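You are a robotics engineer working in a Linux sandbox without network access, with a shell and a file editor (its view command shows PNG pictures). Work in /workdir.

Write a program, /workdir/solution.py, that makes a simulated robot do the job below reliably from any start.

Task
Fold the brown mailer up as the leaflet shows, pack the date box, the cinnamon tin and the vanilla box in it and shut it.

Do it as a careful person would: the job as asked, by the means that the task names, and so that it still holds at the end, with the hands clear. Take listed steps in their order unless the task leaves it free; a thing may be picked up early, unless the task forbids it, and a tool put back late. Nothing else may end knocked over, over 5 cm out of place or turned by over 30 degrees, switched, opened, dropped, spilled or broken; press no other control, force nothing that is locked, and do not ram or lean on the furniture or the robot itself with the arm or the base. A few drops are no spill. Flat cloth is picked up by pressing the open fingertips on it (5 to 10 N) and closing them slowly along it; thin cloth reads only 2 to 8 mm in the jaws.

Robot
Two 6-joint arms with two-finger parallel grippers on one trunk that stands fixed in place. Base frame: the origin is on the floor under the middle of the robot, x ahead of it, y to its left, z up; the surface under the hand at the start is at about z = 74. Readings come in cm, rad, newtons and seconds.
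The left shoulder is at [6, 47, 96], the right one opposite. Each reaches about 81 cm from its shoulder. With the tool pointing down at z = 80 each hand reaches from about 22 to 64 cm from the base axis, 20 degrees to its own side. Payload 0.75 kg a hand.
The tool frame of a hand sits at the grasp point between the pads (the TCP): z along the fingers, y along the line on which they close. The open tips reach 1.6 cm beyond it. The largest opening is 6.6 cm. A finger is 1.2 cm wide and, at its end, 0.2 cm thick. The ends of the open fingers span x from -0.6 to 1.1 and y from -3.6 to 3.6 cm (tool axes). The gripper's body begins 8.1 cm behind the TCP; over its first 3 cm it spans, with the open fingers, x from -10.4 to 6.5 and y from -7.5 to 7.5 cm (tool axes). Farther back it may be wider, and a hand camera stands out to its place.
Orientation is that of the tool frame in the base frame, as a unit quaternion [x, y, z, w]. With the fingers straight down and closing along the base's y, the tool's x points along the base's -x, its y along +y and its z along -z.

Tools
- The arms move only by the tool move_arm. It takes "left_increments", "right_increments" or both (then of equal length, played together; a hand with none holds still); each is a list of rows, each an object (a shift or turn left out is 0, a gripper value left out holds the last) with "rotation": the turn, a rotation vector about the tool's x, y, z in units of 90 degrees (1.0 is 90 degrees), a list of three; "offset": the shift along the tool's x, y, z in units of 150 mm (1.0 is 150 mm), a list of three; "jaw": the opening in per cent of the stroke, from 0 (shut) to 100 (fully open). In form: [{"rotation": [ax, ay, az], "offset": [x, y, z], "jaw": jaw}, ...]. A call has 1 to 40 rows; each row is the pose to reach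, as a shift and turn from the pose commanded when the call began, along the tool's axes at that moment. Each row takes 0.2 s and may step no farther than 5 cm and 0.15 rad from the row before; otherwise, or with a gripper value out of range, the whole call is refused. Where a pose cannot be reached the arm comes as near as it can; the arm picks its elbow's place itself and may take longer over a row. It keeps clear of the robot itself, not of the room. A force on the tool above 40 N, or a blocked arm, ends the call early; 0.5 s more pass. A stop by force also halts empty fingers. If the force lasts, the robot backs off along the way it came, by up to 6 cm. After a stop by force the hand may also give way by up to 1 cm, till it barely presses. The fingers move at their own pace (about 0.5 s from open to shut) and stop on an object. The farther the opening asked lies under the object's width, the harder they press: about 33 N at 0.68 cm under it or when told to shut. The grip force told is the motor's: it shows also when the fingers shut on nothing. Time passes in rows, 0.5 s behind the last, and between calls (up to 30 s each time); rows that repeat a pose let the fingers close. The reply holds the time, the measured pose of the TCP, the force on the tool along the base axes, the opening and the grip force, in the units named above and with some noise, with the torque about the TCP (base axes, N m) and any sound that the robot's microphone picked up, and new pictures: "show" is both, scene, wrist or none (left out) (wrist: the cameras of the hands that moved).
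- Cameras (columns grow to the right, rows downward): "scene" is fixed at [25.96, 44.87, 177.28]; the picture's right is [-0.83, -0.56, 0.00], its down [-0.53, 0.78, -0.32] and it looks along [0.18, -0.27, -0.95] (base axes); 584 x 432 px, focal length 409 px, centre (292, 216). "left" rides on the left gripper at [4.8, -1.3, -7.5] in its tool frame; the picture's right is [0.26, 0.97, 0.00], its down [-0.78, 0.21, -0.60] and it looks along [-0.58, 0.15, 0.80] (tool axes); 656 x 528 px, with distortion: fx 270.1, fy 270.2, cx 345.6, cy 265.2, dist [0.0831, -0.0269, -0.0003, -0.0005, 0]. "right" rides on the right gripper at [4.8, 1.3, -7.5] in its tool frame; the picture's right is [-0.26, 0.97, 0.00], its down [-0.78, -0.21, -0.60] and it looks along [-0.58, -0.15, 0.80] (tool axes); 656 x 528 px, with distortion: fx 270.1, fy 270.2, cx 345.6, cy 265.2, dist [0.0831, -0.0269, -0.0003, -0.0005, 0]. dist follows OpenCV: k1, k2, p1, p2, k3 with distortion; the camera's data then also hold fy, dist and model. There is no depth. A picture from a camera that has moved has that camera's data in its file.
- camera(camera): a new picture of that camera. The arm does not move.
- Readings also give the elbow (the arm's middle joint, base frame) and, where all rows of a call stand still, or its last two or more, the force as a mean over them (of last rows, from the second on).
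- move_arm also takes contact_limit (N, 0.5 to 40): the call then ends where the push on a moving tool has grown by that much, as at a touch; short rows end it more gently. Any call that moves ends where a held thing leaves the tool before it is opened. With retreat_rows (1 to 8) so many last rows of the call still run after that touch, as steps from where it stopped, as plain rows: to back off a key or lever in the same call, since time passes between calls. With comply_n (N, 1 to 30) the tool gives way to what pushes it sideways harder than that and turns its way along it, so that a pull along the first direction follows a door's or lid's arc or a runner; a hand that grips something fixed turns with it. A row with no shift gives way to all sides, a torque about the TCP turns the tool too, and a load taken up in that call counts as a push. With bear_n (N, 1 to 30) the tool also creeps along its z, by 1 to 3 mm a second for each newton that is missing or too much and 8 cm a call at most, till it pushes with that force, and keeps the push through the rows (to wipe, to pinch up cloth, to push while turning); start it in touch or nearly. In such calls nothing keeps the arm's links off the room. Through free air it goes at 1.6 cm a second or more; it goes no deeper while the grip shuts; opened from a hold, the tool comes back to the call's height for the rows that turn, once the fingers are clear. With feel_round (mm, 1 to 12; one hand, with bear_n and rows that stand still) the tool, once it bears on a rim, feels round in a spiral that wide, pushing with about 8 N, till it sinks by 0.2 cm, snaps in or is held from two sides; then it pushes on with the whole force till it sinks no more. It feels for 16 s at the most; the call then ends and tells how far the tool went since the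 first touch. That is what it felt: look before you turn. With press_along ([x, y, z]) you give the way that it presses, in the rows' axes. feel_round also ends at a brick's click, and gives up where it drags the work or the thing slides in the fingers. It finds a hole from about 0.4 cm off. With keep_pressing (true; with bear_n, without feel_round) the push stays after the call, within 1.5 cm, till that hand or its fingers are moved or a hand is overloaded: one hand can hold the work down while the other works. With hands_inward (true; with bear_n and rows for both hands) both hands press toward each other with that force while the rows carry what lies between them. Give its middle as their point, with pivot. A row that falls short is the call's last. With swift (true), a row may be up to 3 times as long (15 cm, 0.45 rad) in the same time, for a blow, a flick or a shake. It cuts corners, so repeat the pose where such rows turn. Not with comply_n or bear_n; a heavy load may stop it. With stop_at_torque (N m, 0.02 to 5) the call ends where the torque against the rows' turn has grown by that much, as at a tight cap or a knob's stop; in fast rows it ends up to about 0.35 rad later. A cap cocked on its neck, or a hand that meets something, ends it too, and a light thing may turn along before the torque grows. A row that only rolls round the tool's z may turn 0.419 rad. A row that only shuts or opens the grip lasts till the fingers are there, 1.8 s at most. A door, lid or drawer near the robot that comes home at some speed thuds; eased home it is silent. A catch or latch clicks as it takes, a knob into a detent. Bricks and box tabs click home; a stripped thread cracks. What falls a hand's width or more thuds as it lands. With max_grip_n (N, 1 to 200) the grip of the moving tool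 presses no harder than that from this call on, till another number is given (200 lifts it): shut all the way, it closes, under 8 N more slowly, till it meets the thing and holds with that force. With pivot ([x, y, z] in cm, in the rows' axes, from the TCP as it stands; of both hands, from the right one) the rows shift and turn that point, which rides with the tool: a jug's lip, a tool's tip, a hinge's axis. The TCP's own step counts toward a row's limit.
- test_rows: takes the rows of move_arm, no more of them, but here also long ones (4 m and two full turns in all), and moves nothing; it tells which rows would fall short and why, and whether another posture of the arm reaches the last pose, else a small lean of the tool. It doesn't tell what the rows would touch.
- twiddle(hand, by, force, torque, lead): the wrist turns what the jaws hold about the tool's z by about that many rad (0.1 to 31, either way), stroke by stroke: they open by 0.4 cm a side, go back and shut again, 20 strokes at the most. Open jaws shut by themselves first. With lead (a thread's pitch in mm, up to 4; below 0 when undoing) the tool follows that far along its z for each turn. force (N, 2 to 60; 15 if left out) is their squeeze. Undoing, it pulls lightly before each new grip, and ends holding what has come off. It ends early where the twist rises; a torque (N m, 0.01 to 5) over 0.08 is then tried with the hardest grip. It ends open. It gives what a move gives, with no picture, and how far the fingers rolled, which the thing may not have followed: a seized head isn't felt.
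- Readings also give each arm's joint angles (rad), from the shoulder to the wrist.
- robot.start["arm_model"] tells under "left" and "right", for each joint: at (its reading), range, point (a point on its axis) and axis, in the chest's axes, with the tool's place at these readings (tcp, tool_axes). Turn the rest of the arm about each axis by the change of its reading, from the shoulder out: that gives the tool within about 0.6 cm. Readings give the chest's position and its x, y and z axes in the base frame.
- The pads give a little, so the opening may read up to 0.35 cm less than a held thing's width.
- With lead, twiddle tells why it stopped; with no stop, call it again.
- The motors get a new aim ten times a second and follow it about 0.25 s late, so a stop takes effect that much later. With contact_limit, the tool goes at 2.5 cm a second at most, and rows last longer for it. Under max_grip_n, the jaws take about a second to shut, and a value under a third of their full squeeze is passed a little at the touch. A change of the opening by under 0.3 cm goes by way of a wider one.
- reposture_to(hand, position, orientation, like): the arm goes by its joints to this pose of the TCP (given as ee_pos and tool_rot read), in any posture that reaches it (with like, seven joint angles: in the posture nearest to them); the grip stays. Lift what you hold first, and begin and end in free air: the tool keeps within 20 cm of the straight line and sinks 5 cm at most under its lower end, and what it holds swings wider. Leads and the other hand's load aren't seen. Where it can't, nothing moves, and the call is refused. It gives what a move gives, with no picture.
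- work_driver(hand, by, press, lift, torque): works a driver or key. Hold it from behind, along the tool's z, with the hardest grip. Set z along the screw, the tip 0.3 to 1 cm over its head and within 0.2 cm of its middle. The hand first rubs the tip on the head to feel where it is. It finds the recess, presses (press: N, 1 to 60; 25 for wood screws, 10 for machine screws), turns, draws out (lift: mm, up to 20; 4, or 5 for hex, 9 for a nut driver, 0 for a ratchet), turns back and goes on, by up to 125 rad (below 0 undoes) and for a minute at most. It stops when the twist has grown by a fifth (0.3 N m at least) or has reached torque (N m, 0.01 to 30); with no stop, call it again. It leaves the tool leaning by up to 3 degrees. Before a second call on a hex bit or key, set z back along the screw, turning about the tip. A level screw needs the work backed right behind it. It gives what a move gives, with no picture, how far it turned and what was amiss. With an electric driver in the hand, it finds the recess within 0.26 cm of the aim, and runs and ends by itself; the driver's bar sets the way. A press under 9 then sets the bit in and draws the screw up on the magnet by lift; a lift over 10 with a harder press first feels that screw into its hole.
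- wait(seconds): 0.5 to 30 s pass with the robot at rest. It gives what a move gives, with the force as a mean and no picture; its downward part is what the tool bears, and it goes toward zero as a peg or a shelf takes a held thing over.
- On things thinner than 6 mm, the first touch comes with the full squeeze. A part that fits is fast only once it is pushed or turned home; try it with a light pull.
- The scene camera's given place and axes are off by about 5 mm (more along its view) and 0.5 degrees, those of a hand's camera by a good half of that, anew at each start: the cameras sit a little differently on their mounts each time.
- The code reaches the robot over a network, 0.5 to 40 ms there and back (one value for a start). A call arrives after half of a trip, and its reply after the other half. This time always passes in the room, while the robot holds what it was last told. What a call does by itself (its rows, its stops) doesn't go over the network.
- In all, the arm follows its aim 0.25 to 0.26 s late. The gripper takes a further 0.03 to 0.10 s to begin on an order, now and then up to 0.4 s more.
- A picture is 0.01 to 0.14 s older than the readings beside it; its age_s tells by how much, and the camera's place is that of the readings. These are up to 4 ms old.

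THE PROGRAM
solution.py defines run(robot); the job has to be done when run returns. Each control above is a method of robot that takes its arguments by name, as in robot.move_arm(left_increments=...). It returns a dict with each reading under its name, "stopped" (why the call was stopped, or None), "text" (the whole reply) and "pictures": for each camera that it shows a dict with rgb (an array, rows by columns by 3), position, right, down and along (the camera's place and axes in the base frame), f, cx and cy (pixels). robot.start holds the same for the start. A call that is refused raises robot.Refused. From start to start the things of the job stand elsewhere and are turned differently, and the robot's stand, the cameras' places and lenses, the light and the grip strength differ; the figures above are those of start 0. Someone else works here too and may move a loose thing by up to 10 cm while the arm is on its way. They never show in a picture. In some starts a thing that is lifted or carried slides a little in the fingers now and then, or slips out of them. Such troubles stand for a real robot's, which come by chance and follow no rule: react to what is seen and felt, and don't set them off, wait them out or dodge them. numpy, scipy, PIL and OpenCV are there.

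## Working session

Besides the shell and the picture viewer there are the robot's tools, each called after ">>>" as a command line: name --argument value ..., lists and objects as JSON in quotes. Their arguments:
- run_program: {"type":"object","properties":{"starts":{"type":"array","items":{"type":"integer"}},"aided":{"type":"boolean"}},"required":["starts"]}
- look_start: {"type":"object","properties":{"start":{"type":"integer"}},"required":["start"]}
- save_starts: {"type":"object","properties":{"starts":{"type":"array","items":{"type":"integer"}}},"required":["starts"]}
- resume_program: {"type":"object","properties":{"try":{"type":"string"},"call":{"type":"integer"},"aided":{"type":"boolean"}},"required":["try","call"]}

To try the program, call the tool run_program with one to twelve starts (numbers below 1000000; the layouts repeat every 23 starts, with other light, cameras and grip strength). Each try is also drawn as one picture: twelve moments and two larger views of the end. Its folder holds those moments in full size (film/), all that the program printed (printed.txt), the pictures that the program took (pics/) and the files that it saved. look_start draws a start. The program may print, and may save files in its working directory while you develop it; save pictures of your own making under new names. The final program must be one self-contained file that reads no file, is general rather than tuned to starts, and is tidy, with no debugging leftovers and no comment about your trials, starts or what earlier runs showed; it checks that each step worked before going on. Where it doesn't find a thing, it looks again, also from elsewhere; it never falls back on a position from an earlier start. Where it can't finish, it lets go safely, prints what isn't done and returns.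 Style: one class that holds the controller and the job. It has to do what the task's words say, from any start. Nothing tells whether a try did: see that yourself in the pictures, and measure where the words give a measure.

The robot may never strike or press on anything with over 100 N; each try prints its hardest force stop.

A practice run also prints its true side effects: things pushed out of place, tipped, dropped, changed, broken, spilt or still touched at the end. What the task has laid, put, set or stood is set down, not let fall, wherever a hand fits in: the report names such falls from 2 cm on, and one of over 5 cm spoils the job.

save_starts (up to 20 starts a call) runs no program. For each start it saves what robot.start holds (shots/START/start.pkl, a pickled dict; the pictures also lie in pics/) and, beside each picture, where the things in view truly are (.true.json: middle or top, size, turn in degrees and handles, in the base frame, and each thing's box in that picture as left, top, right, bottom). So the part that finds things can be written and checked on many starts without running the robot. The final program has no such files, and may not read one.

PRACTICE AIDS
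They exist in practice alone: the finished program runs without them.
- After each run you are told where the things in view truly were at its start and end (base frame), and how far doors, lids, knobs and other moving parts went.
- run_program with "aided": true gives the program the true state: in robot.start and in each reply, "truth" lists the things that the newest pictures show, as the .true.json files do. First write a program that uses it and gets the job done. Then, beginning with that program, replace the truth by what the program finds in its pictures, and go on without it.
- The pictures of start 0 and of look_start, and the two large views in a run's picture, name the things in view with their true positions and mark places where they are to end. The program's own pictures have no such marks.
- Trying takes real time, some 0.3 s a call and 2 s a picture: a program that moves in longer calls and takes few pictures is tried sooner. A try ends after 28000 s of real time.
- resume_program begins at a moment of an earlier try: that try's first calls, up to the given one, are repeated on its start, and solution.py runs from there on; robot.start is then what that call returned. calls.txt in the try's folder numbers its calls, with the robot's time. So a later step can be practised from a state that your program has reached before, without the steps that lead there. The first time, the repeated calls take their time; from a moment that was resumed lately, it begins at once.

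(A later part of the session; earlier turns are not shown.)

```bash
cd /workdir && cat src/p7_job.py; cat dev/harness.py dev/job.py dev/build.py dev/pr.sh
```

```text
    # --------------------------------------------------------------------------- taking hold, letting go

    def begin(self, hand, plans, margin=0.8, things=None):
        """Goes to the start of the first plan that the arm can follow, and returns its further steps."""
        for plan in self.vetted(hand, plans, things, margin):
            self.move(hand, jaw=plan["steps"][0][1])
            self.travel(hand, plan["chain"][0])
            self.confirm()
            return plan["steps"][1:]
        raise RuntimeError(f"the {hand} hand cannot get to its work")

    def confirm(self):
        """Makes sure that a mailer which no hand holds still stands where it was seen."""
        if not self.held:
            before = footing(self.box)
            self.observe()
            require(np.linalg.norm((footing(self.box) - before)[:2]) < 0.7, "the mailer has been moved")

    def grip(self, hand, name):
        """Checks that a panel is between the shut fingers."""
        self.held[hand] = name
        require(self.reply[f"{hand}_width"] > 0.08, f"the {name} is not in the {hand} hand")

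    def pinch(self, hand, name, plans, margin=0.8, things=None):
        """Pinches a panel by the first plan that the arm can follow, and returns the plan's further steps."""
        steps = self.begin(hand, plans, margin, things)
        self.follow(hand, steps[:2], step=1.5)
        self.follow(hand, steps[2:3], hold=4)
        self.grip(hand, name)
        return steps[3:]

    def withdraw(self, hand, back=7):
        self.move(hand, self.aimed(hand) @ shift((0, 0, -back)), step=1.5)

    def let_go(self, hand, opening=4):
        """Opens a pinch, draws the fingers off and takes the hand aside."""
        self.move(hand)
        self.move(hand, jaw=opening, hold=1)
        self.held.pop(hand, None)
        self.withdraw(hand)
        self.park(hand)

    def routes(self, station, folds):
        """Clear ways for the mailer to slide to a station, or to a place beside it that is farther from the goods,
        while creases go to these angles."""
        start, least = footing(self.box), min(self.card_gap({}) - 0.2, 1.0)
        for aside in (0, 1.5, 3, 4, 5, 6, 7.5):
            way = np.array([station[0], station[1] + aside, np.radians(station[2])]) - start
            if self.card_gap({"box": on_table(*start + way), **folds}) < 1.3:
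                continue
            way[2] = (way[2] + np.pi) % (2 * np.pi) - np.pi
            for spin, bow in itertools.product((way[2], way[2] - np.sign(way[2]) * 2 * np.pi), BOWS):
                parts = np.linspace(0, 1, int(max(np.linalg.norm(way[:2]) / 3, abs(spin) / 0.15, 7 * bool(folds))) + 2)[1:]
                states = [{"box": on_table(*start + part * np.r_[way[:2], spin] + abs(np.sin(np.pi * part)) ** 0.6 * np.r_[bow, 0]),
                           **{name: np.interp(part, (0, 1), (self.folds[name], angle)) for name, angle in folds.items()}}
                          for part in parts]
                if abs(spin) < 4 and all(self.card_gap(state) > least for state in states):
                    yield states

    def carry(self, hand, station, folds={}):
        """Slides the mailer to a station by the panel that a hand holds."""
        name = self.held[hand]
        plans = ({"steps": self.holding_steps(hand, name, states), "from": self.aim[hand], "touch": list(PANELS)}
                 for states in self.routes(station, folds))
        plan = next(self.vetted(hand, plans, margin=0.3), None)
        require(plan, "the mailer has no clear way")
        self.follow(hand, plan["steps"], step=1.5, hold=1)
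        self.grip(hand, name)

    # ------------------------------------------------------------------------- the back and front walls

    def creasing_states(self):
        """The states through which the back wall is raised and creased, if the mailer has a clear way."""
        with self.imagining({"left back ear": 45}):
            route = next(self.routes(CREASING, {"back": 90, "left back ear": 0}), None)
        require(route, "the blank has no clear way")
        return route + [dict(route[-1], **self.creased(angle)) for angle in (120, 150, CREASE)]

    def plan_lifting(self):
        """Plans for holding the blank down, ploughing its ear up and scooping it, if it lies within reach."""
        scooping = self.scoop_plan(self.creasing_states())
        return scooping and self.plan_ear(scooping)

    def scoop_ear(self):
        """Gets the left back ear off the table and between the left fingers."""
        ear, plans = "left back ear", self.plan_lifting()
        require(plans, "the blank is out of reach")
        holding, plough = plans
        self.move("right", jaw=STROKE)
        self.move("left", jaw=STROKE)
        self.travel("right", holding["chain"][0])
        self.confirm()
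        self.touch_down("right", holding, 26)
        self.held["right"] = "floor"
        self.observe()
        for _ in range(3):
            if self.folds[ear] < 12:
                self.folds[ear] = max(self.folds[ear], np.degrees(np.arcsin(self.plough("left", plough, 18) / 5.75)) - 20)
                self.note("left", "ploughed %.0f" % self.folds[ear])
        steps = self.begin("left", self.ear_plans(self.creasing_states()), 0.5, self.clutter)
        self.follow("left", steps[:1], step=1.5)
        self.follow("left", steps[1:4], step=0.8)
        self.follow("left", steps[4:], step=0.7, hold=2)
        self.lift_off("right")
        del self.held["right"]
        self.grip("left", ear)
        self.park("right")

    def take_ear(self):
        ear = "left back ear"
        if "left" in self.held:
            return
        if self.folds["back"] < 25:
            self.scoop_ear()
        else:
            self.pinch("left", ear, self.pinch_plans(ear, [(-12.1, 11.1)], (-33, -42, -50), rolls=[-90]), 0.3)

    def crease_back(self):
        """Folds the back wall nearly on to the floor, so that it springs back to upright."""
        ear = "left back ear"
        self.take_ear()
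        self.carry("left", CREASING, {"back": 90, ear: 0})
        self.observe("back", ear, aloft=True)
        flat = on_table(*footing(self.box))
        states = [dict(self.creased(angle), box=flat) for angle in (90, 100, 110, 120, 130, 140, 150, 158, 165, 171, CREASE)]
        for state in states:
            force = np.interp(state["back"], (90, CREASE), (5, 15))
            state["push"] = force * (self.panel("back", state)[:3, 2] if state["back"] > 125 else -UP)
        steps = self.holding_steps("left", ear, states)
        self.follow("left", steps[:1], step=0.8)
        ramp = self.begin("right", self.ramp_plans())
        self.move("right", ramp[0][0], step=1.5, hold=1)
        self.follow("left", steps[1:], step=0.8, hold=1)
        self.robot.wait(seconds=14)
        self.follow("left", [(frame, jaw, dict(state, push=-3 * UP)) for frame, jaw, state in steps[-2::-1]], step=1, hold=1)
        self.withdraw("right")
        self.park("right")
        self.grip("left", ear)
        self.folds["right back ear"] = -40
        self.observe("back", "right back ear", "left wing", aloft=True)

    def raise_front(self):
        """Rocks the mailer back, so that the right hand can pinch the front wall and stand it up."""
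        ear = "left back ear"
        self.take_ear()
        self.carry("left", FIRST_SIDE, {ear: 0})
        if self.folds["front"] < 40:
            states = [{"box": self.rocked(angle), ear: np.interp(angle, (20, 90), (0, 45))} for angle in range(11, 67, 11)]
            self.follow("left", self.holding_steps("left", ear, states), step=1.5, hold=1)
        self.observe("back", "front", ear, "left wing", aloft=True)
        crease = place(self.box, (0, 6.15, 0))
        flat = on_table(*crease[:2], footing(self.box)[2]) @ shift((0, -6.15, 0))
        boxes = between(self.box, flat, 99, max(np.arccos(self.box[2, 2]) / 5.99, 1e-3))
        states = [{"front": angle, "box": box} for angle, box in zip(np.linspace(self.folds["front"], 91, len(boxes) + 1)[1:], boxes)]
        steps = self.pinch("right", "front", self.pinch_plans("front", [(8.2, -10.9)], (135, 125, 145), states, STROKE), 0.4, self.clutter)
        self.let_go("left")
        self.follow("right", steps, step=1.5, hold=1)
        self.move("right", push=-12 * UP, hold=1)
        self.observe("back", ear, "left wing")

    def turn_round(self):
        """Turns the mailer by its finished side, and gives its front wall to the right hand."""
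        grips = [self.box @ tool((-9.98, -1, 3.6), 90, tilt, 180) for tilt in (0, 8, -8, 16)]
        plans = [{"steps": [(grip @ shift((0, 0, -back)), jaw, {}) for back, jaw in ((8.5, 4), (4.5, 4), (0, 4), (0, 0))],
                  "touch": [f"left {name}" for name in SIDE_PANELS if name != "wing"]} for grip in grips]
        self.pinch("left", "left outer", plans, -0.5)
        if "right" in self.held:
            self.let_go("right")
        self.carry("left", SECOND_SIDE)
        self.let_go("left")
        self.observe("front", "back", "right back ear")
        self.pinch("right", "front", self.pinch_plans("front", [(-4, -11)], (60, 50, 70)))
        self.follow("right", self.holding_steps("right", "front", [{"front": 90.5, "push": -14 * UP}]), step=0.5, hold=1)
        self.observe()

    # ------------------------------------------------------------------------------------ the side walls

    def fold_ear(self, side, wall):
        """Creases an ear so far that it springs back to a right angle."""
        ear = f"{side} {wall} ear"
        steps = self.begin("left", self.ear_push_plans(side, wall, 149), -1.0)
        self.follow("left", steps, step=1.2, hold=1)
        self.robot.wait(seconds=12)
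        self.follow("left", [(frame, jaw, {ear: state[ear]}) for frame, jaw, state in steps[-2:3:-1]], step=1.5)
        self.withdraw("left")
        self.park("left")
        self.folds[ear] = 90
        self.observe(ear, wall)
        require(self.folds[ear] > 75, f"the {ear} is not in")

    def raise_flap(self, side):
        """Has the right hand lift the mailer, slips a left finger under a side's flap and creases it upward."""
        outer, resting, holding = f"{side} outer", dict(self.folds, box=self.box), self.aimed("right")
        self.move("right", shift(3.5 * UP) @ holding, step=1, hold=1)
        self.box = shift(2 * UP) @ self.box
        self.observe(outer, aloft=True)
        steps = self.begin("left", self.flap_plans(side), 0)
        self.follow("left", steps[:1], step=1.5)
        self.follow("left", steps[1:4], step=0.8, hold=1)
        self.move("right", holding, push=-15 * UP, step=1, hold=1)
        self.assume(resting)
        steps = next(self.vetted("left", self.flap_plans(side), margin=-1))["steps"]
        self.follow("left", steps[5:], step=1, hold=1)
        self.robot.wait(seconds=6)
        self.follow("left", steps[-2:5:-1], step=1.5)
        self.withdraw("left")
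        self.park("left")
        self.folds[outer] = 42
        self.observe(outer)
        require(self.folds[outer] > 25, f"the {side} flap is not raised")

    def heard(self, sound):
        return sum(line.count(sound) for line in self.reply["text"].splitlines() if line.startswith("heard"))

    def roll_side(self, side):
        """Rolls a side's inner wall over the ears and works its tabs into their slots."""
        sign, creases = SIDE[side], [f"{side} {name}" for name in ("outer", "top", "inner")]
        steps = self.begin("left", self.roll_plans(side), -0.5)
        self.follow("left", steps[:6], step=1.2)
        self.follow("left", steps[6:13], step=0.8, hold=1)
        upright = self.aimed("left")[:3, :3]
        inward = np.sign(upright[:, 1] @ self.box[:3, 0]) * -sign

        def straddling(height, gap, lean=0):
            frame = pose(upright, place(self.box, (10.47 * sign, -1, height)))
            return turn(self.box[:3, 1], sign * lean, frame[:3, 3]) @ frame @ shift((0, inward * gap / 2, 0) - TIP)

        self.drive({"left": [(straddling(3.4, 3), np.zeros(3), 3), (straddling(3.5, 2), np.zeros(3), 2)]}, 0.45)
        clicks = self.heard("click")
        self.move("left", straddling(3.6, 1.5), jaw=0, step=0.4, hold=3)
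        for lean, jaw in ((4, 0), (-6, 0), (-12, 0), (-17, 0), (-12, 2.2), (-2, 1.7), (-2, 0), (-14, 0)):
            clicks += self.heard("click")
            if clicks < 2:
                self.move("left", straddling(3.6, 0.9, lean), jaw=jaw, step=0.4, hold=2)
            else:
                break
        self.move("left", straddling(3.6, 0.8), jaw=0, step=0.4, hold=1)
        self.note("left", f"rolled: clicks {clicks}")
        self.assume(dict(zip(creases, (90, 80, 100))))
        self.let_go("left")
        self.observe(*creases, "back")
        require(self.folds[creases[0]] > 84 and sum(self.folds[name] for name in creases[1:]) > 172,
                f"the {side} wall is not locked")

    def lock_side(self, side):
        """Makes a side wall, while the right hand holds the front wall upright."""
        if side == "right":
            self.turn_round()
        else:
            self.raise_front()
        for wall in ("back", "front"):
            if self.folds[f"{side} {wall} ear"] < 75:
                self.fold_ear(side, wall)
        if self.folds[f"{side} outer"] < 25:
            self.raise_flap(side)
        self.roll_side(side)

    # -------------------------------------------------------------------------------------- the wings

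    def fold_wing(self, side):
        """Creases a wing so far that it springs back to a right angle, while the other hand holds the mailer."""
        hand, wing, inward, toward = OTHER[side], f"{side} wing", 90 + 90 * SIDE[side], -SIDE[side]
        if side not in self.held:
            spots, headings = ([(-4, -11)], (60, 50, 70)) if side == "right" else ([(0, -11), (3, -11)], (90, 110, 70))
            self.pinch(side, "front", self.pinch_plans("front", spots, headings))
            self.move(side, push=-12 * UP, hold=1)
            self.observe()
        states = [{wing: angle, "lid": lid} for angle, lid in zip(np.linspace(self.folds[wing], 148, 9),
                                                                 (0, 10, 14, 14, 14, 12, 8, 4, 0))]
        facings = [((inward - 10 * toward, 65, roll), (inward + 30 * toward, 65, roll)) for roll in (0, 180, 90, -90)]
        steps = self.begin(hand, self.push_plans(wing, (14.3 * SIDE[side], 20.7), states, facings, 3.0), 0.5)
        self.follow(hand, steps, step=1.2, hold=1)
        self.robot.wait(seconds=12)
        self.follow(hand, [(frame, jaw, {wing: state[wing]}) for frame, jaw, state in steps[-2:3:-1]], step=1.5)
        self.withdraw(hand)
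        self.park(hand)
        self.assume({wing: 90, "lid": 0})
        if side == "left":
            self.carry("left", PACKING)
        self.let_go(side)
        self.observe(wing, "lid")
        require(self.folds[wing] > 80, f"the {wing} is not folded in")

    # ------------------------------------------------------------------------------------------ packing

    def pack(self, name):
        """Takes a good from where it lies and sets it down in the mailer."""
        self.find_goods()
        steps = self.begin("right", self.packing_plans(name, self.goods[name]), 0.1, self.surroundings("right")[len(self.clutter):])
        held = [(frame, 0, {}) for frame, *_ in steps[2:]]
        self.follow("right", steps[:1])
        self.follow("right", steps[1:2], step=0.8, hold=1)
        self.move("right", jaw=0, hold=4)
        self.note("right", "gripped")
        self.follow("right", held[:-2], step=1.8, hold=1)
        self.follow("right", held[-2:-1], step=1.2, hold=1)
        self.follow("right", held[-1:], step=0.4, hold=1)
        self.note("right", "down")
        self.move("right", jaw=steps[-1][1], hold=2)
        self.follow("right", steps[-2:-5:-1], step=1.5)
        self.park("right")
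        self.observe()

    # ------------------------------------------------------------------------------------------ the lid

    def crease_flap(self):
        """Bends the tuck flap over, so far that it springs back half of the way and stays springy."""
        states = [{"flap": angle, "lid": 0.1 * angle} for angle in np.linspace(self.folds["flap"], 86, 11)[1:]]
        steps = self.pinch("left", "flap", self.pinch_plans("flap", [(-6.4, 29.8)], (-35, -25, -15), states, 4.0), 0.2)
        self.follow("left", steps, step=1.2, hold=1)
        self.robot.wait(seconds=10)
        self.follow("left", steps[-2:4:-1], step=1.5)
        self.let_go("left", 3)
        self.assume({"flap": 48, "lid": 0})
        self.observe("flap", "lid")
        require(self.folds["flap"] > 30, "the tuck flap is not creased")

    def shut_lid(self):
        """The right hand guides the flap in behind the front wall while the left one pushes the lid shut."""
        if self.folds["flap"] < 35:
            self.crease_flap()
        pushing, tucking = list(self.lid_plans()), list(self.tuck_plans())
        lid = self.begin("left", pushing, 0.3)
        self.move("left", lid[0][0], step=1.0)
        flap = self.begin("right", tucking, 0.1)
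        self.follow("right", flap[:2], step=1.0, hold=1)
        self.follow("right", flap[2:6], step=0.8, hold=1)
        self.follow("left", lid[1:2], step=0.8, hold=1)
        self.follow_all({"left": lid[2:11], "right": flap[6:]}, step=0.6, hold=1)
        self.withdraw("right")
        self.follow("left", lid[11:], step=0.6, hold=1)
        self.move("left", push=-10 * UP, hold=2)
        self.robot.wait(seconds=8)
        self.move("left")
        self.withdraw("left")
        for hand in HANDS:
            self.park(hand)
        self.observe("lid")
        require(self.folds["lid"] > 85, "the lid is not shut")

    def stages(self):
        """The parts of the job in their order, each with what it is to bring about."""
        return [("the back wall up", self.crease_back),
                *((f"the {side} wall locked", lambda side=side: self.lock_side(side)) for side in HANDS),
                *((f"the {side} wing folded", lambda side=side: self.fold_wing(side)) for side in HANDS[::-1]),
                *((f"the {name} packed", lambda name=name: self.pack(name)) for name in GOODS),
                ("the lid shut", self.shut_lid)]


# ======== development harness (not part of the final program) ========
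import sys, pickle, base64, zlib, time, traceback
np.set_printoptions(precision=2, suppress=True, linewidth=200)
def short(n): return n.replace('brown mailer ','').replace('right ','R').replace('left ','L').replace(' wall','').replace('wall ','').replace('lid wing','wing').replace('tuck ','').replace(' ','')
def yaw_of(T): return np.degrees(np.arctan2(T[1,0],T[0,0]))
LOG=[]
NAMES={'front wall':'front','back wall':'back','lid':'lid','tuck flap':'flap',**{f'{d} {a}':f'{d} {b}' for d in HANDS for a,b in (('front ear','front ear'),('back ear','back ear'),('outer wall','outer'),('wall top','top'),('inner wall','inner'),('lid wing','wing'))}}
MID={'floor':(0,0),'front':(0,-9.78),'back':(0,9.82),'lid':(0,19.45),'flap':(0,28.8),**{f'{d} {a}':(SIDE[d]*u,v) for d in HANDS for a,u,v in (('outer',14,0),('top',17.98,0),('inner',21.91,0),('front ear',12.76,-9.68),('back ear',12.76,9.68),('wing',11.9,19.48))}}
class Spy:
    def __init__(s,robot,n=0): s.r=robot; s.n=n; s.start=robot.start; s.Refused=robot.Refused; s.truth={}; s.new={}; s.sounds=[]
    def __getattr__(s,name):
        if name.startswith('__'): raise AttributeError(name)
        def f(**kw):
            r=getattr(s.r,name)(**kw); s.n+=1
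            if r.get('truth'): s.new={t['name']:t for t in r['truth']}; s.truth.update(s.new)
            if r.get('stopped'): print('   [%d] STOPPED'%s.n,r['stopped'])
            for l in r['text'].split('\n'):
                if 'sound' in l.lower() or 'heard' in l or 'click' in l or 'thud' in l or 'out of reach' in l: print('   [%d]'%s.n,l[:150])
            return r
        return f
class Dev(MailerPacker):
    def play(s,orders,options):
        r=MailerPacker.play(s,orders,options)
        if not r:
            for h in orders: LOG.append((s.robot.n,h,s.sent[h],s.joints(h)-s.zero[h],np.r_[s.reply[h+'_wrist_force'],s.reply[h+'_wrist_torque']],s.way[h].copy(),s.push[h].copy(),s.aim[h]-s.zero[h]))
        return r
    def ang(s,cam,*names):
        v=s.look(cam); s.keep(v); T={short(n):t for n,t in s.robot.new.items()}
        return ' '.join('%s=%.1f'%(n,T[n]['now']) if n in T else n+'=?' for n in names)
    def note(s,h,tag,tip=TIP): s.rep(h,tag,tip)
    def true_state(s):
        T={('floor' if n=='brown mailer' else NAMES.get(n[13:])):t for n,t in s.robot.new.items() if n.startswith('brown mailer')}; T.pop(None,None)
        folds=dict(s.folds,**{n:t['now'] for n,t in T.items() if 'now' in t}); F=panel_frames(folds)
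        def known(n): return n in ('floor',None) or (n in T and known(PANELS[n][0]))
        ns=[n for n in T]; W=np.array([1 if known(n) else 0.15 for n in ns])[:,None]
        P=np.array([place(F[n],(*MID[n],0.15)) for n in ns]); Q=np.array([T[n]['centre'] for n in ns])+(0,0,0.04)
        B0=np.linalg.inv(s.fix)@s.box if hasattr(s,'fix') else s.box
        x=least_squares(lambda x:np.r_[(W*(place(B0@nudge(x),P)-Q)).ravel(),0.01*x[:3],0.1*x[3:]],np.zeros(6)).x
        return B0@nudge(x),folds
    def find_goods(s):
        for n in GOODS:
            t=s.robot.truth[n]; s.goods[n]=s.fix@shift((0,0,t['foot_top_z'][0]-TABLE))@on_table(*t['centre'][:2],np.radians(t['yaw']))
    def observe(s,*creases,aloft=False):
        s._ask=(creases,aloft); s.see(sys._getframe(1).f_code.co_name); s._ask=None; B,s.folds=s.true_state()
        if not hasattr(s,'fix'): s.fix=s.box@np.linalg.inv(B)
        s.box=s.fix@B
        b=s.robot.truth.get('goods board')
        if b and len(s.clutter)==0:
            g=np.array([(x,y,z) for x in np.linspace(-.5,.5,11)*b['size'][0] for y in np.linspace(-.5,.5,13)*b['size'][1] for z in (0.15,1.6)])
            s.clutter=balls(place(s.fix@on_table(*b['centre'][:2],np.radians(b['yaw'])),g))
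    def ck(s,name):
        d={k:v for k,v in s.__dict__.items() if k not in ('robot','sightings','reply') and not k.startswith('_')}
        d['reply']={k:v for k,v in s.reply.items() if k not in ('pictures','arm_model','truth')}
        pickle.dump((s.robot.n,d),open('ck_%s.pkl'%name,'wb')); print('== ck',name,'call',s.robot.n,'t=%.0f'%s.reply['clock'])
    def see(s,tag='',cam='scene'):
        v=s.look(cam); T=s.robot.new; o=''
        if hasattr(s,'fix') and sum(n.startswith('brown') for n in T)>2:
            D=np.linalg.inv(s.box)@s.fix@s.true_state()[0]; o='| box off %s %s'%(D[:3,3].round(1),np.degrees(Rotation.from_matrix(D[:3,:3]).as_rotvec()).round())
        print('   [%d]'%s.robot.n,tag,' '.join('%s=%.0f'%(short(n),t['now']) for n,t in sorted(T.items()) if 'now' in t and abs(t['now']-s.folds[NAMES[n[13:]]])>3),o)
        s.keep(v,tag); return v
    def keep(s,v,tag=''):
        pickle.dump(dict(view={k:x for k,x in v.items() if k!='log'},box=s.box,folds=dict(s.folds),truth=dict(s.robot.truth),new=list(s.robot.new),aim={h:s.joints(h) for h in HANDS},jaw=dict(s.jaw),tag=tag,ask=getattr(s,'_ask',None),held=dict(s.held),fix=getattr(s,'fix',None),zero=dict(s.zero),mount=dict(s.mount)),open('v%03d.pkl'%s.robot.n,'wb'))
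    def rep(s,h,tag='',tip=TIP):
        B=np.linalg.inv(s.box); a=place(B@s.here(h),tip); b=place(B@s.aimed(h),tip)
        print('   [%d]'%s.robot.n,tag,h[0],'tip',a,'err',a-b,'F',B[:3,:3]@np.array(s.reply[h+'_wrist_force']),'w',s.reply[h+'_width'])
def run(robot):
    if CK:
        n,d=pickle.loads(zlib.decompress(base64.b64decode(CK))); m=Dev.__new__(Dev); d.pop('pinch',None); m.held={}; m.goods={}; m.__dict__.update(d); m.robot=Spy(robot,n)
    else: m=Dev(Spy(robot))
    try: experiment(m)
    except Exception: print(''.join(traceback.format_exc().splitlines(True)[-7:]))
    pickle.dump(LOG,open('log.pkl','wb'))
def experiment(m):
    if not CK:
        for h in HANDS: m.park(h)
        print('calibrated',m.calibrate()); m.observe(); m.done=0; m.ck('s0')
    for k,(name,f) in enumerate(m.stages()):
        if k<m.done: continue
        f(); m.done=k+1; m.ck('s%d'%m.done)
    print('ALL DONE')
import sys,glob,pickle,base64,zlib,os
# usage: build.py experiment.py [checkpoint.pkl]   |   build.py final
os.chdir('/workdir')
src=''.join(open(f).read() for f in sorted(glob.glob('src/p[0-8]*.py')))
if sys.argv[1]=='final': out=src+open('src/p9_run.py').read()
else:
    ck=''
    if len(sys.argv)>2:
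        b=open(sys.argv[2],'rb').read(); ck=base64.b64encode(zlib.compress(b)).decode(); print('resume: try',os.path.dirname(sys.argv[2]),'call',pickle.loads(b)[0])
    out=src+open('dev/harness.py').read()+open(sys.argv[1]).read()+'\nCK=%r\n'%ck
compile(out,'solution.py','exec'); open('solution.py','w').write(out)
#!/bin/bash
# pr.sh [run] : printed.txt, shortened
r=${1:-$(ls -d /workdir/runs/* | tail -1)}
sed -E 's/ ?[LR](frontear|backear|inner|outer|top)=[-0-9.]+//g' $r/printed.txt | cut -c1-${W:-190}
```

```bash
cd /workdir && python3 dev/build.py dev/job.py
```

```text
(no output)
```

>>> run_program --starts '[1,0,2,9]' --aided true

```text
start 1: the program ran to its end; ended at 355 s after 213 calls; force stops 0; side effects: none; picture: runs/057_start1/film.png
truly, at the start (base frame, cm): brown mailer middle [34.6, 19.7, 74.1], turned -80.0 degrees; date box middle [52.7, -15.7, 76.4], turned 149.0 degrees; brown mailer inside top [35.0, 19.8, 74.3], turned -80.0 degrees; cinnamon tin middle [48.8, -23.3, 76.4], turned 153.0 degrees; vanilla box middle [45.2, -30.1, 76.4], turned 156.0 degrees; brown mailer right inner wall middle [38.5, -1.8, 74.1], turned to 0.0 degrees (shut 90.0, open 0.0); brown mailer right wall top middle [37.8, 2.0, 74.1], turned to 0.0 degrees (shut 90.0, open 0.0); brown mailer right outer wall middle [37.1, 6.0, 74.1], turned to -0.0 degrees (shut 90.0, open 0.0); brown mailer front wall middle [25.0, 18.0, 74.1], turned to 0.0 degrees (shut 90.0, open 0.0); brown mailer right front ear middle [27.4, 5.4, 74.1], turned to -0.0 degrees (shut 90.0, open 0.0); goods board middle [49.0, -22.8, 74.8], turned 152.0 degrees; brown mailer back wall middle [44.2, 21.5, 74.1], turned to -0.0 degrees (shut 90.0, open 0.0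); brown mailer right back ear middle [46.4, 8.9, 74.1], turned to 0.0 degrees (shut 90.0, open 0.0); brown mailer left front ear middle [22.8, 30.5, 74.1], turned to -0.0 degrees (shut 90.0, open 0.0); brown mailer left outer wall middle [32.1, 33.5, 74.1], turned to 0.0 degrees (shut 90.0, open 0.0); brown mailer left back ear middle [41.8, 34.0, 74.1], turned to 0.0 degrees (shut 90.0, open 0.0)
truly, at the end (base frame, cm): brown mailer middle [44.9, 14.6, 74.1], turned 11.0 degrees; date box middle [52.7, -15.7, 76.4], turned 149.0 degrees; brown mailer inside top [44.8, 15.0, 74.3], turned 11.0 degrees; cinnamon tin middle [48.8, -23.3, 76.4], turned 153.0 degrees; vanilla box middle [45.2, -30.1, 76.4], turned 156.0 degrees; brown mailer left front ear middle [35.1, 6.2, 78.5], turned to 65.1 degrees (shut 90.0, open 0.0); brown mailer front wall middle [46.5, 6.3, 77.0], turned to 51.0 degrees (shut 90.0, open 0.0); brown mailer left outer wall middle [31.1, 12.0, 74.2], turned to 0.2 degrees (shut 90.0, open 0.0); brown mailer back wall middle [43.6, 21.4, 77.7], turned to 78.2 degrees (shut 90.0, open 0.0); brown mailer left back ear middle [31.1, 18.8, 77.6], turned to 3.6 degrees (shut 90.0, open 0.0); brown mailer left wall top middle [27.3, 11.2, 74.3], turned to 28.6 degrees (shut 90.0, open 0.0); brown mailer lid middle [43.2, 23.4, 87.2], turned to -0.7 degrees (shut 90.0, open 0.0); brown mailer left lid wing middle [31.6, 20.7, 87.3], turned to 10.1 degrees (shut 90.0, open 0.0); brown mailer left inner wall middle [23.9, 10.6, 76.3], turned to 0.7 degrees (shut 90.0, open 0.0); brown mailer right front ear middle [59.0, 8.8, 76.9], turned to 0.2 degrees (shut 90.0, open 0.0); brown mailer right outer wall middle [58.7, 17.2, 74.1], turned to -0.0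 degrees (shut 90.0, open 0.0)
truly, parts that move: brown mailer right inner wall turns from 90 (shut) to 0 (open) degrees: 0 at the start, -0.9 to 0.7 on the way, 0.7 at the end; brown mailer right wall top turns from 90 (shut) to 0 (open) degrees: 0 at the start, -1.2 to 1.3 on the way, 0.9 at the end; brown mailer right outer wall turns from 90 (shut) to 0 (open) degrees: -0 at the start, -5.3 to 2.3 on the way, -0 at the end; brown mailer front wall turns from 90 (shut) to 0 (open) degrees: 0 at the start, 0 to 90 on the way, 51 at the end; brown mailer right front ear turns from 90 (shut) to 0 (open) degrees: -0 at the start, -0 to 1 on the way, 0.2 at the end; brown mailer back wall turns from 90 (shut) to 0 (open) degrees: -0 at the start, -0.3 to 97.5 on the way, 78.2 at the end; brown mailer right back ear turns from 90 (shut) to 0 (open) degrees: 0 at the start, -71.8 to 1.2 on the way, -15.9 at the end; brown mailer left front ear turns from 90 (shut) to 0 (open) degrees: -0 at the start, -0 to 171.6 on the way, 65.1 at the end
calibrated 0.6476535290511707
   [55] experiment  
== ck s0 call 55 t=65
   [60] confirm  | box off [ 0. -0. -0.] [ 0.  0. -0.]
   [69] scoop_ear  | box off [-0.   0.   0.1] [0. 0. 0.]
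   [87] ploughed 20 l tip [-13.38  11.21   5.51] err [-0.09  0.06 -0.19] F [ 1.83  2.6  -1.99] w 6.59
   [100] crease_back  | box off [-0.4 -0.4  0.1] [ 1. -0.  1.]
   [112] crease_back Lbackear=4 Lwing=10 | box off [-0.2 -0.7  0.7] [-0. -3. -5.]
== ck s1 call 112 t=162
   [115] raise_front back=75 Rbackear=-14 | box off [-0.5  0.2 -1. ] [19. -3. -0.]
   [132] raise_front Rbackear=-18 | box off [-0.2  0.   0. ] [-0.  0.  1.]
   [140] fold_ear  | box off [-0.  0.  0.] [ 0.  0. -0.]
   [152] fold_ear Lfrontear=103 | box off [ 0.2  0.3 -0. ] [-0. -0. -2.]
   [154] raise_flap back=84 front=77 | box off [ 0.2 -0.3 -0.4] [-12.   1.   1.]
   [165] raise_flap back=84 | box off [0.1 0.2 0. ] [-0.  0.  0.]
   [181] rolled: clicks 0 l tip [-9.99 -1.14  3.43] err [ 0.08 -0.14 -0.17] F [0.59 2.88 0.51] w 0.2
   [187] roll_side Lfrontear=90 | box off [-0.  0. -0.] [ 0. -0.  0.]
== ck s2 call 187 t=314
   [207] turn_round  | box off [ 1.4 -9.8  0. ] [ -4.   2. -53.]
   [211] confirm back=78 front=51 Lbackear=4 Lfrontear=65 Linner=1 Louter=0 Ltop=29 | box off [-0. -0.  0.] [4. 0. 0.]
    ~~~~~~~~~^^^^^^^^^^^^
  File "solution.py", line 1037, in grip
    require(self.reply[f"{hand}_width"] > 0.08, f"the {name} is not in the {hand} hand")
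    ~~~~~~~^^^^^^^^^^^^^^^^^^^^^^^^^^^^^^^^^^^^^^^^^^^^^^^^^^^^^^^^^^^^^^^^^^^^^^^^^^^^^
  File "solution.py", line 80, in require
    raise RuntimeError(otherwise)
RuntimeError: the front is not in the right hand

start 0: the program ran to its end; ended at 323 s after 195 calls; force stops 0; side effects: kit box left front ear is still touched; picture: runs/057_start0/film.png
truly, at the start (base frame, cm): brown mailer middle [35.3, 30.4, 74.1], turned -91.0 degrees; date box middle [36.7, -4.6, 76.4], turned -166.0 degrees; brown mailer inside top [35.7, 30.4, 74.3], turned -91.0 degrees; cinnamon tin middle [39.3, -12.7, 76.4], turned -162.0 degrees; vanilla box middle [41.6, -20.0, 76.4], turned -159.0 degrees; brown mailer right outer wall middle [35.2, 16.4, 74.1], turned to 0.0 degrees (shut 90.0, open 0.0); goods board middle [39.1, -12.2, 74.8], turned -162.0 degrees; brown mailer right front ear middle [25.5, 17.8, 74.1], turned to -0.0 degrees (shut 90.0, open 0.0); brown mailer right wall top middle [35.1, 12.4, 74.1], turned to 0.0 degrees (shut 90.0, open 0.0); brown mailer front wall middle [25.6, 30.5, 74.1], turned to 0.0 degrees (shut 90.0, open 0.0); brown mailer right back ear middle [44.8, 17.5, 74.1], turned to 0.0 degrees (shut 90.0, open 0.0); brown mailer back wall middle [45.2, 30.3, 74.1], turned to -0.0 degrees (shut 90.0, open 0.0); brown mailer right inner wall middle [35.1, 8.5, 74.1], turned to 0.0 degrees (shut 90.0, open 0.0); brown mailer right lid wing middle [54.6, 18.2, 74.1], turned to 0.0 degrees (shut 90.0, open 0.0); brown mailer left outer wall middle [35.5, 44.4, 74.1], turned to 0.0 degrees (shut 90.0, open 0.0); brown mailer lid middle [54.8, 30.1, 74.1], turned to -0.0 degrees (shut 90.0, open 0.0)
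truly, at the end (base frame, cm): brown mailer middle [37.1, 27.7, 74.1], turned -96.0 degrees; date box middle [36.7, -4.6, 76.4], turned -166.0 degrees; brown mailer inside top [37.5, 27.7, 74.3], turned -96.0 degrees; cinnamon tin middle [39.3, -12.7, 76.4], turned -162.0 degrees; vanilla box middle [41.6, -20.0, 76.4], turned -159.0 degrees; brown mailer left outer wall middle [38.5, 41.7, 74.2], turned to 0.2 degrees (shut 90.0, open 0.0); brown mailer left back ear middle [44.9, 39.8, 77.7], turned to 4.0 degrees (shut 90.0, open 0.0); brown mailer left wall top middle [38.9, 45.6, 74.4], turned to 32.2 degrees (shut 90.0, open 0.0); brown mailer front wall middle [31.0, 28.4, 77.8], turned to 89.6 degrees (shut 90.0, open 0.0); brown mailer left inner wall middle [39.3, 48.9, 76.5], turned to -0.4 degrees (shut 90.0, open 0.0); brown mailer left lid wing middle [45.7, 38.7, 87.4], turned to 18.5 degrees (shut 90.0, open 0.0); brown mailer back wall middle [43.8, 27.1, 77.8], turned to 81.0 degrees (shut 90.0, open 0.0); brown mailer lid middle [45.4, 26.9, 87.3], turned to -0.8 degrees (shut 90.0, open 0.0); brown mailer tuck flap middle [46.9, 26.7, 96.4], turned to -0.0 degrees (shut 90.0, open 0.0); brown mailer right front ear middle [29.7, 15.7, 77.7], turned to 0.2 degrees (shut 90.0, open 0.0); brown mailer right back ear middle [43.2, 14.4, 77.5], turned to -14.7 degrees (shut 90.0, open 0.0)
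truly, parts that move: brown mailer right outer wall turns from 90 (shut) to 0 (open) degrees: 0 at the start, -6.6 to 2.3 on the way, 0.5 at the end; brown mailer right front ear turns from 90 (shut) to 0 (open) degrees: -0 at the start, -0 to 1 on the way, 0.2 at the end; brown mailer right wall top turns from 90 (shut) to 0 (open) degrees: 0 at the start, -1.4 to 1.2 on the way, 1.2 at the end; brown mailer front wall turns from 90 (shut) to 0 (open) degrees: 0 at the start, -0.4 to 90.1 on the way, 89.6 at the end; brown mailer right back ear turns from 90 (shut) to 0 (open) degrees: 0 at the start, -74.7 to 1 on the way, -14.7 at the end; brown mailer back wall turns from 90 (shut) to 0 (open) degrees: -0 at the start, -0.3 to 97.3 on the way, 81 at the end; brown mailer right inner wall turns from 90 (shut) to 0 (open) degrees: 0 at the start, -1.1 to 0.8 on the way, 0.6 at the end; brown mailer right lid wing turns from 90 (shut) to 0 (open) degrees: 0 at the start, 0 to 1.2 on the way, 0.9 at the end
calibrated 0.362521674650088
   [51] experiment  
== ck s0 call 51 t=58
   [56] confirm  | box off [ 0.  0. -0.] [ 0.  0. -0.]
   [63] scoop_ear  | box off [-0.1  0.   0.1] [0. 0. 0.]
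   [80] ploughed 24 l tip [-13.51  11.5    5.72] err [ 0.04 -0.04  0.02] F [-0.28 -1.9  -1.2 ] w 6.61
   [94] crease_back  | box off [-1.2 -0.4  0.1] [ 0.  0. -1.]
   [106] crease_back Lwing=11 | box off [0.5 0.1 0.6] [-0. -3. -0.]
== ck s1 call 106 t=154
   [109] raise_front back=75 Lwing=40 lid=-3 Rbackear=-3 | box off [ 0.   0.5 -1.1] [18. -3.  2.]
   [127] raise_front Rbackear=-15 | box off [-0.3  0.2  0.1] [0. 0. 1.]
   [135] fold_ear  | box off [ 0.1  0.1 -0. ] [-0.  0. -1.]
   [147] fold_ear Lfrontear=98 | box off [ 0.1  0.1 -0. ] [ 0. -0. -1.]
   [149] raise_flap back=81 front=78 | box off [ 0.1 -0.4 -0.5] [-12.   1.   0.]
   [160] raise_flap back=81 | box off [-0.   0.   0.1] [0. 1. 0.]
   [176] rolled: clicks 0 l tip [-9.96 -1.09  3.45] err [ 0.11 -0.09 -0.15] F [1.69 2.37 0.02] w 0.18
   [182] roll_side Lfrontear=90 | box off [ 0.  -0.  -0.1] [-0. -0.  0.]
== ck s2 call 182 t=306
    ~~~~~~~~~~^^^^^^^^^^^^^^^^^^^^^
  File "solution.py", line 1081, in carry
    require(plan, "the mailer has no clear way")
    ~~~~~~~^^^^^^^^^^^^^^^^^^^^^^^^^^^^^^^^^^^^^
  File "solution.py", line 80, in require
    raise RuntimeError(otherwise)
RuntimeError: the mailer has no clear way

start 2: the program ran to its end; ended at 329 s after 196 calls; force stops 0; side effects: kit box left front ear is still touched; picture: runs/057_start2/film.png
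truly, at the start (base frame, cm): brown mailer middle [39.7, 22.7, 74.1], turned -66.0 degrees; date box middle [41.9, -26.5, 76.4], turned -86.0 degrees; brown mailer inside top [40.1, 22.8, 74.3], turned -66.0 degrees; cinnamon tin middle [50.4, -25.3, 76.4], turned -82.0 degrees; vanilla box middle [58.0, -24.3, 76.4], turned -79.0 degrees; brown mailer front wall middle [30.8, 18.6, 74.1], turned to 0.0 degrees (shut 90.0, open 0.0); brown mailer right front ear middle [36.2, 7.0, 74.1], turned to -0.0 degrees (shut 90.0, open 0.0); brown mailer right outer wall middle [45.5, 9.9, 74.1], turned to 0.0 degrees (shut 90.0, open 0.0); brown mailer back wall middle [48.7, 26.7, 74.1], turned to -0.0 degrees (shut 90.0, open 0.0); brown mailer right wall top middle [47.2, 6.3, 74.1], turned to 0.0 degrees (shut 90.0, open 0.0); brown mailer right back ear middle [53.8, 15.1, 74.1], turned to 0.0 degrees (shut 90.0, open 0.0); brown mailer left front ear middle [25.6, 30.3, 74.1], turned to -0.0 degrees (shut 90.0, open 0.0); brown mailer left outer wall middle [33.9, 35.4, 74.1], turned to 0.0 degrees (shut 90.0, open 0.0); brown mailer right inner wall middle [48.8, 2.7, 74.1], turned to 0.0 degrees (shut 90.0, open 0.0); goods board middle [49.9, -25.4, 74.8], turned -82.0 degrees; brown mailer left back ear middle [43.2, 38.3, 74.1], turned to 0.0 degrees (shut 90.0, open 0.0)
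truly, at the end (base frame, cm): brown mailer middle [37.8, 22.6, 74.1], turned -95.0 degrees; date box middle [41.9, -26.5, 76.4], turned -86.0 degrees; brown mailer inside top [38.2, 22.6, 74.3], turned -95.0 degrees; cinnamon tin middle [50.4, -25.3, 76.4], turned -82.0 degrees; vanilla box middle [58.0, -24.3, 76.4], turned -79.0 degrees; brown mailer left front ear middle [35.4, 32.8, 77.7], turned to 90.4 degrees (shut 90.0, open 0.0); brown mailer left outer wall middle [39.1, 36.6, 74.2], turned to 0.0 degrees (shut 90.0, open 0.0); brown mailer left back ear middle [45.5, 34.7, 77.7], turned to 3.7 degrees (shut 90.0, open 0.0); brown mailer left wall top middle [39.4, 40.5, 74.3], turned to 28.8 degrees (shut 90.0, open 0.0); brown mailer front wall middle [31.7, 23.2, 77.8], turned to 90.1 degrees (shut 90.0, open 0.0); brown mailer left inner wall middle [39.7, 43.9, 76.2], turned to -0.5 degrees (shut 90.0, open 0.0); brown mailer left lid wing middle [46.3, 33.7, 87.4], turned to 18.0 degrees (shut 90.0, open 0.0); brown mailer back wall middle [44.5, 22.0, 77.8], turned to 81.1 degrees (shut 90.0, open 0.0); brown mailer lid middle [46.1, 21.9, 87.3], turned to -0.7 degrees (shut 90.0, open 0.0); brown mailer tuck flap middle [47.7, 21.7, 96.4], turned to -0.0 degrees (shut 90.0, open 0.0); brown mailer right front ear middle [30.6, 10.4, 77.7], turned to 0.1 degrees (shut 90.0, open 0.0)
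truly, parts that move: brown mailer front wall turns from 90 (shut) to 0 (open) degrees: 0 at the start, 0 to 90.5 on the way, 90.1 at the end; brown mailer right front ear turns from 90 (shut) to 0 (open) degrees: -0 at the start, -0 to 1.3 on the way, 0.1 at the end; brown mailer right outer wall turns from 90 (shut) to 0 (open) degrees: 0 at the start, -6.1 to 2.3 on the way, 0.6 at the end; brown mailer back wall turns from 90 (shut) to 0 (open) degrees: -0 at the start, -0 to 95.9 on the way, 81.1 at the end; brown mailer right wall top turns from 90 (shut) to 0 (open) degrees: 0 at the start, -0.8 to 1.4 on the way, 1.1 at the end; brown mailer right back ear turns from 90 (shut) to 0 (open) degrees: 0 at the start, -72.1 to 1.3 on the way, -14.4 at the end; brown mailer left front ear turns from 90 (shut) to 0 (open) degrees: -0 at the start, -0 to 159.4 on the way, 90.4 at the end; brown mailer left outer wall turns from 90 (shut) to 0 (open) degrees: 0 at the start, -0.3 to 6.4 on the way, 0 at the end
calibrated 0.4493739109307464
   [51] experiment  
== ck s0 call 51 t=62
   [56] confirm  | box off [ 0. -0. -0.] [ 0.  0. -0.]
   [64] scoop_ear  | box off [0.  0.  0.1] [0. 0. 0.]
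   [83] ploughed 21 l tip [-13.47  11.35   5.47] err [ 0.    0.04 -0.28] F [ 0.82  3.14 -2.41] w 6.58
   [96] crease_back Lbackear=-6 | box off [-0.4  0.6  0.1] [ 0. -0.  6.]
   [108] crease_back Lwing=11 | box off [0.7 0.4 0.5] [ 0. -2.  1.]
== ck s1 call 108 t=159
   [111] raise_front back=75 Lwing=38 Rbackear=-3 | box off [-0.1  0.7 -0.8] [18. -3.  2.]
   [128] raise_front Rbackear=-14 | box off [-0.1  0.1  0.1] [0. 0. 1.]
   [136] fold_ear  | box off [ 0.1  0.3 -0. ] [-0. -0. -1.]
   [148] fold_ear Lfrontear=95 | box off [-0.1 -0.1  0. ] [-0. -0.  1.]
   [150] raise_flap back=81 front=77 | box off [ 0.2 -0.3 -0.5] [-13.   1.   0.]
   [161] raise_flap back=81 | box off [ 0.2  0.2 -0. ] [ 0. -0. -0.]
   [177] rolled: clicks 0 l tip [-10.03  -1.06   3.39] err [ 0.04 -0.06 -0.21] F [1.   2.68 0.2 ] w 0.19
   [183] roll_side Lfrontear=90 | box off [-0.1  0.   0. ] [-0.  0.  0.]
== ck s2 call 183 t=311
    ~~~~~~~~~~^^^^^^^^^^^^^^^^^^^^^
  File "solution.py", line 1081, in carry
    require(plan, "the mailer has no clear way")
    ~~~~~~~^^^^^^^^^^^^^^^^^^^^^^^^^^^^^^^^^^^^^
  File "solution.py", line 80, in require
    raise RuntimeError(otherwise)
RuntimeError: the mailer has no clear way

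start 9: the program ran to its end; ended at 153 s after 104 calls; force stops 0; side effects: kit box left back ear is still touched; picture: runs/057_start9/film.png
truly, at the start (base frame, cm): brown mailer middle [38.4, 31.9, 74.1], turned -92.0 degrees; date box middle [35.1, -21.4, 76.4], turned -4.0 degrees; brown mailer inside top [38.8, 31.8, 74.3], turned -92.0 degrees; cinnamon tin middle [35.1, -12.9, 76.4], turned 0.0 degrees; vanilla box middle [35.2, -5.2, 76.4], turned 3.0 degrees; goods board middle [35.1, -13.4, 74.8], turned 0.0 degrees; brown mailer right inner wall middle [37.5, 10.0, 74.1], turned to 0.0 degrees (shut 90.0, open 0.0); brown mailer front wall middle [28.6, 32.3, 74.1], turned to 0.0 degrees (shut 90.0, open 0.0); brown mailer right outer wall middle [37.8, 17.9, 74.1], turned to 0.0 degrees (shut 90.0, open 0.0); brown mailer back wall middle [48.2, 31.5, 74.1], turned to -0.0 degrees (shut 90.0, open 0.0); brown mailer right wall top middle [37.7, 13.9, 74.1], turned to 0.0 degrees (shut 90.0, open 0.0); brown mailer right front ear middle [28.2, 19.5, 74.1], turned to -0.0 degrees (shut 90.0, open 0.0); brown mailer right back ear middle [47.5, 18.7, 74.1], turned to 0.0 degrees (shut 90.0, open 0.0); brown mailer left outer wall middle [38.9, 45.9, 74.1], turned to 0.0 degrees (shut 90.0, open 0.0); brown mailer left front ear middle [29.2, 45.0, 74.1], turned to -0.0 degrees (shut 90.0, open 0.0); brown mailer left back ear middle [48.5, 44.2, 74.1], turned to 0.0 degrees (shut 90.0, open 0.0)
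truly, at the end (base frame, cm): brown mailer middle [42.2, 28.9, 74.7], turned -103.0 degrees; date box middle [35.1, -21.4, 76.4], turned -4.0 degrees; brown mailer inside top [42.6, 28.8, 74.9], turned -103.0 degrees; cinnamon tin middle [35.1, -12.9, 76.4], turned 0.0 degrees; vanilla box middle [35.2, -5.2, 76.4], turned 3.0 degrees; brown mailer left back ear middle [51.2, 40.1, 77.5], turned to -5.1 degrees (shut 90.0, open 0.0); brown mailer left lid wing middle [50.3, 40.0, 87.3], turned to 7.1 degrees (shut 90.0, open 0.0); brown mailer left outer wall middle [45.3, 42.5, 74.1], turned to 3.3 degrees (shut 90.0, open 0.0); brown mailer left wall top middle [46.2, 46.4, 74.2], turned to 1.0 degrees (shut 90.0, open 0.0); brown mailer back wall middle [48.2, 27.7, 78.4], turned to 91.1 degrees (shut 90.0, open 0.0); brown mailer left inner wall middle [47.0, 50.2, 74.2], turned to 0.1 degrees (shut 90.0, open 0.0); brown mailer lid middle [48.0, 28.3, 88.0], turned to 1.5 degrees (shut 90.0, open 0.0); brown mailer left front ear middle [35.6, 43.4, 74.2], turned to 3.0 degrees (shut 90.0, open 0.0); brown mailer tuck flap middle [47.7, 29.0, 97.3], turned to 0.0 degrees (shut 90.0, open 0.0); brown mailer front wall middle [32.7, 31.0, 74.8], turned to 0.7 degrees (shut 90.0, open 0.0); brown mailer right back ear middle [47.3, 15.6, 79.0], turned to -41.9 degrees (shut 90.0, open 0.0)
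truly, parts that move: brown mailer right inner wall turns from 90 (shut) to 0 (open) degrees: 0 at the start, -0.8 to 1 on the way, -0.7 at the end; brown mailer front wall turns from 90 (shut) to 0 (open) degrees: 0 at the start, 0 to 1.1 on the way, 0.7 at the end; brown mailer right outer wall turns from 90 (shut) to 0 (open) degrees: 0 at the start, -6.6 to 1.4 on the way, -2.2 at the end; brown mailer back wall turns from 90 (shut) to 0 (open) degrees: -0 at the start, -0.6 to 160.8 on the way, 91.1 at the end; brown mailer right wall top turns from 90 (shut) to 0 (open) degrees: 0 at the start, -0.9 to 0.8 on the way, -0.8 at the end; brown mailer right front ear turns from 90 (shut) to 0 (open) degrees: -0 at the start, -0 to 1.1 on the way, 1 at the end; brown mailer right back ear turns from 90 (shut) to 0 (open) degrees: 0 at the start, -73.5 to 1 on the way, -41.9 at the end; brown mailer left outer wall turns from 90 (shut) to 0 (open) degrees: 0 at the start, -0.8 to 6.9 on the way, 3.3 at the end
calibrated 0.3932793887916042
   [47] experiment  
== ck s0 call 47 t=55
   [52] confirm  | box off [ 0.  0. -0.] [ 0.  0. -0.]
   [60] scoop_ear  | box off [-0.   0.   0.1] [-0.  0.  0.]
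   [79] ploughed 19 l tip [-13.67  11.81   5.87] err [-0.14  0.11  0.1 ] F [ 0.33 -3.29  0.6 ] w 6.61
   [92] crease_back  | box off [-1.6 -0.6  0.1] [ 1. -0. -1.]
   [104] crease_back Lbackear=-5 Lwing=7 Louter=3 | box off [0.6 1.  0.6] [ 0. -3.  5.]
== ck s1 call 104 t=153
    ~~~~~~~~~~^^^^^^^^^^^^^^^^^^^^^^^^^^^^^^
  File "solution.py", line 1081, in carry
    require(plan, "the mailer has no clear way")
    ~~~~~~~^^^^^^^^^^^^^^^^^^^^^^^^^^^^^^^^^^^^^
  File "solution.py", line 80, in require
    raise RuntimeError(otherwise)
RuntimeError: the mailer has no clear way
```

```bash
cd /workdir && sed -n 110,190p runs/057_start1/calls.txt | cut -c1-170; cat dev/show.py
```

```text
110 160.4 s reposture_to
111 162.1 s reposture_to
112 162.1 s camera
113 164.6 s move_arm
114 168.5 s move_arm
115 168.5 s camera
116 169.8 s move_arm
117 171.9 s reposture_to
118 173.6 s reposture_to
119 174.5 s reposture_to
120 176.2 s move_arm
121 178.2 s move_arm
122 178.9 s move_arm
123 180.4 s move_arm
124 182.0 s move_arm
125 183.2 s reposture_to
126 185.0 s reposture_to
127 186.7 s reposture_to
128 188.5 s reposture_to
129 189.9 s reposture_to
130 193.2 s move_arm
131 194.3 s move_arm
132 194.3 s camera
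133 195.4 s move_arm
134 197.2 s reposture_to
135 202.2 s move_arm
136 214.7 s wait
137 216.2 s move_arm
138 217.8 s move_arm
139 219.6 s reposture_to
140 219.6 s camera
141 220.4 s move_arm
142 221.8 s reposture_to
143 223.1 s reposture_to
144 224.4 s reposture_to
145 229.8 s move_arm
146 242.3 s wait
147 244.5 s move_arm
148 246.0 s move_arm
149 247.5 s reposture_to
150 248.8 s reposture_to
151 250.1 s reposture_to
152 250.1 s camera
153 252.5 s move_arm
154 252.5 s camera
155 254.3 s move_arm
156 255.9 s reposture_to
157 257.3 s move_arm
158 260.2 s move_arm
159 262.8 s move_arm
160 267.9 s move_arm
161 274.4 s wait
162 276.9 s move_arm
163 278.4 s move_arm
164 279.9 s reposture_to
165 280.0 s camera
166 281.3 s move_arm
167 282.6 s reposture_to
168 283.8 s reposture_to
169 288.1 s move_arm
170 292.9 s move_arm
171 294.4 s move_arm
172 295.7 s move_arm
173 297.1 s move_arm
174 298.4 s move_arm
175 299.7 s move_arm
176 300.8 s move_arm
177 302.0 s move_arm
178 303.8 s move_arm
179 305.1 s move_arm
180 306.7 s move_arm
181 308.0 s move_arm
182 308.7 s move_arm
183 309.9 s move_arm
184 311.4 s move_arm
185 312.4 s reposture_to
186 314.2 s reposture_to
187 314.2 s camera
188 315.0 s move_arm
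189 316.8 s reposture_to
190 318.2 s reposture_to
# show.py RUN calls... [crop l t r b] [scale]
import sys,pickle,numpy as np,cv2
def show(run,calls,crop=None,k=1,cols=3,out='/workdir/dev/v.png',gain=1.0):
    ims=[]
    for c in calls:
        d=pickle.load(open(f'{run}/v{c:03d}.pkl','rb')); im=d['view']['rgb']
        if crop: im=im[crop[1]:crop[3],crop[0]:crop[2]]
        im=cv2.resize(np.clip(im*gain,0,255).astype(np.uint8),None,fx=k,fy=k,interpolation=cv2.INTER_CUBIC).copy()
        cv2.putText(im,str(c),(4,16),0,0.55,(255,255,0),2); ims.append(im)
    H=max(i.shape[0] for i in ims); W=max(i.shape[1] for i in ims)
    ims=[np.pad(i,((0,H-i.shape[0]),(0,W-i.shape[1]),(0,0))) for i in ims]
    while len(ims)%cols and len(ims)>cols: ims.append(ims[0]*0)
    cv2.imwrite(out,np.vstack([np.hstack(ims[i:i+cols]) for i in range(0,len(ims),cols)])[...,::-1])
if __name__=='__main__':
    a=sys.argv
    show(a[1],[int(x) for x in a[2].split(',')],eval(a[3]) if len(a)>3 else None,float(a[4]) if len(a)>4 else 1,int(a[5]) if len(a)>5 else 3)
```

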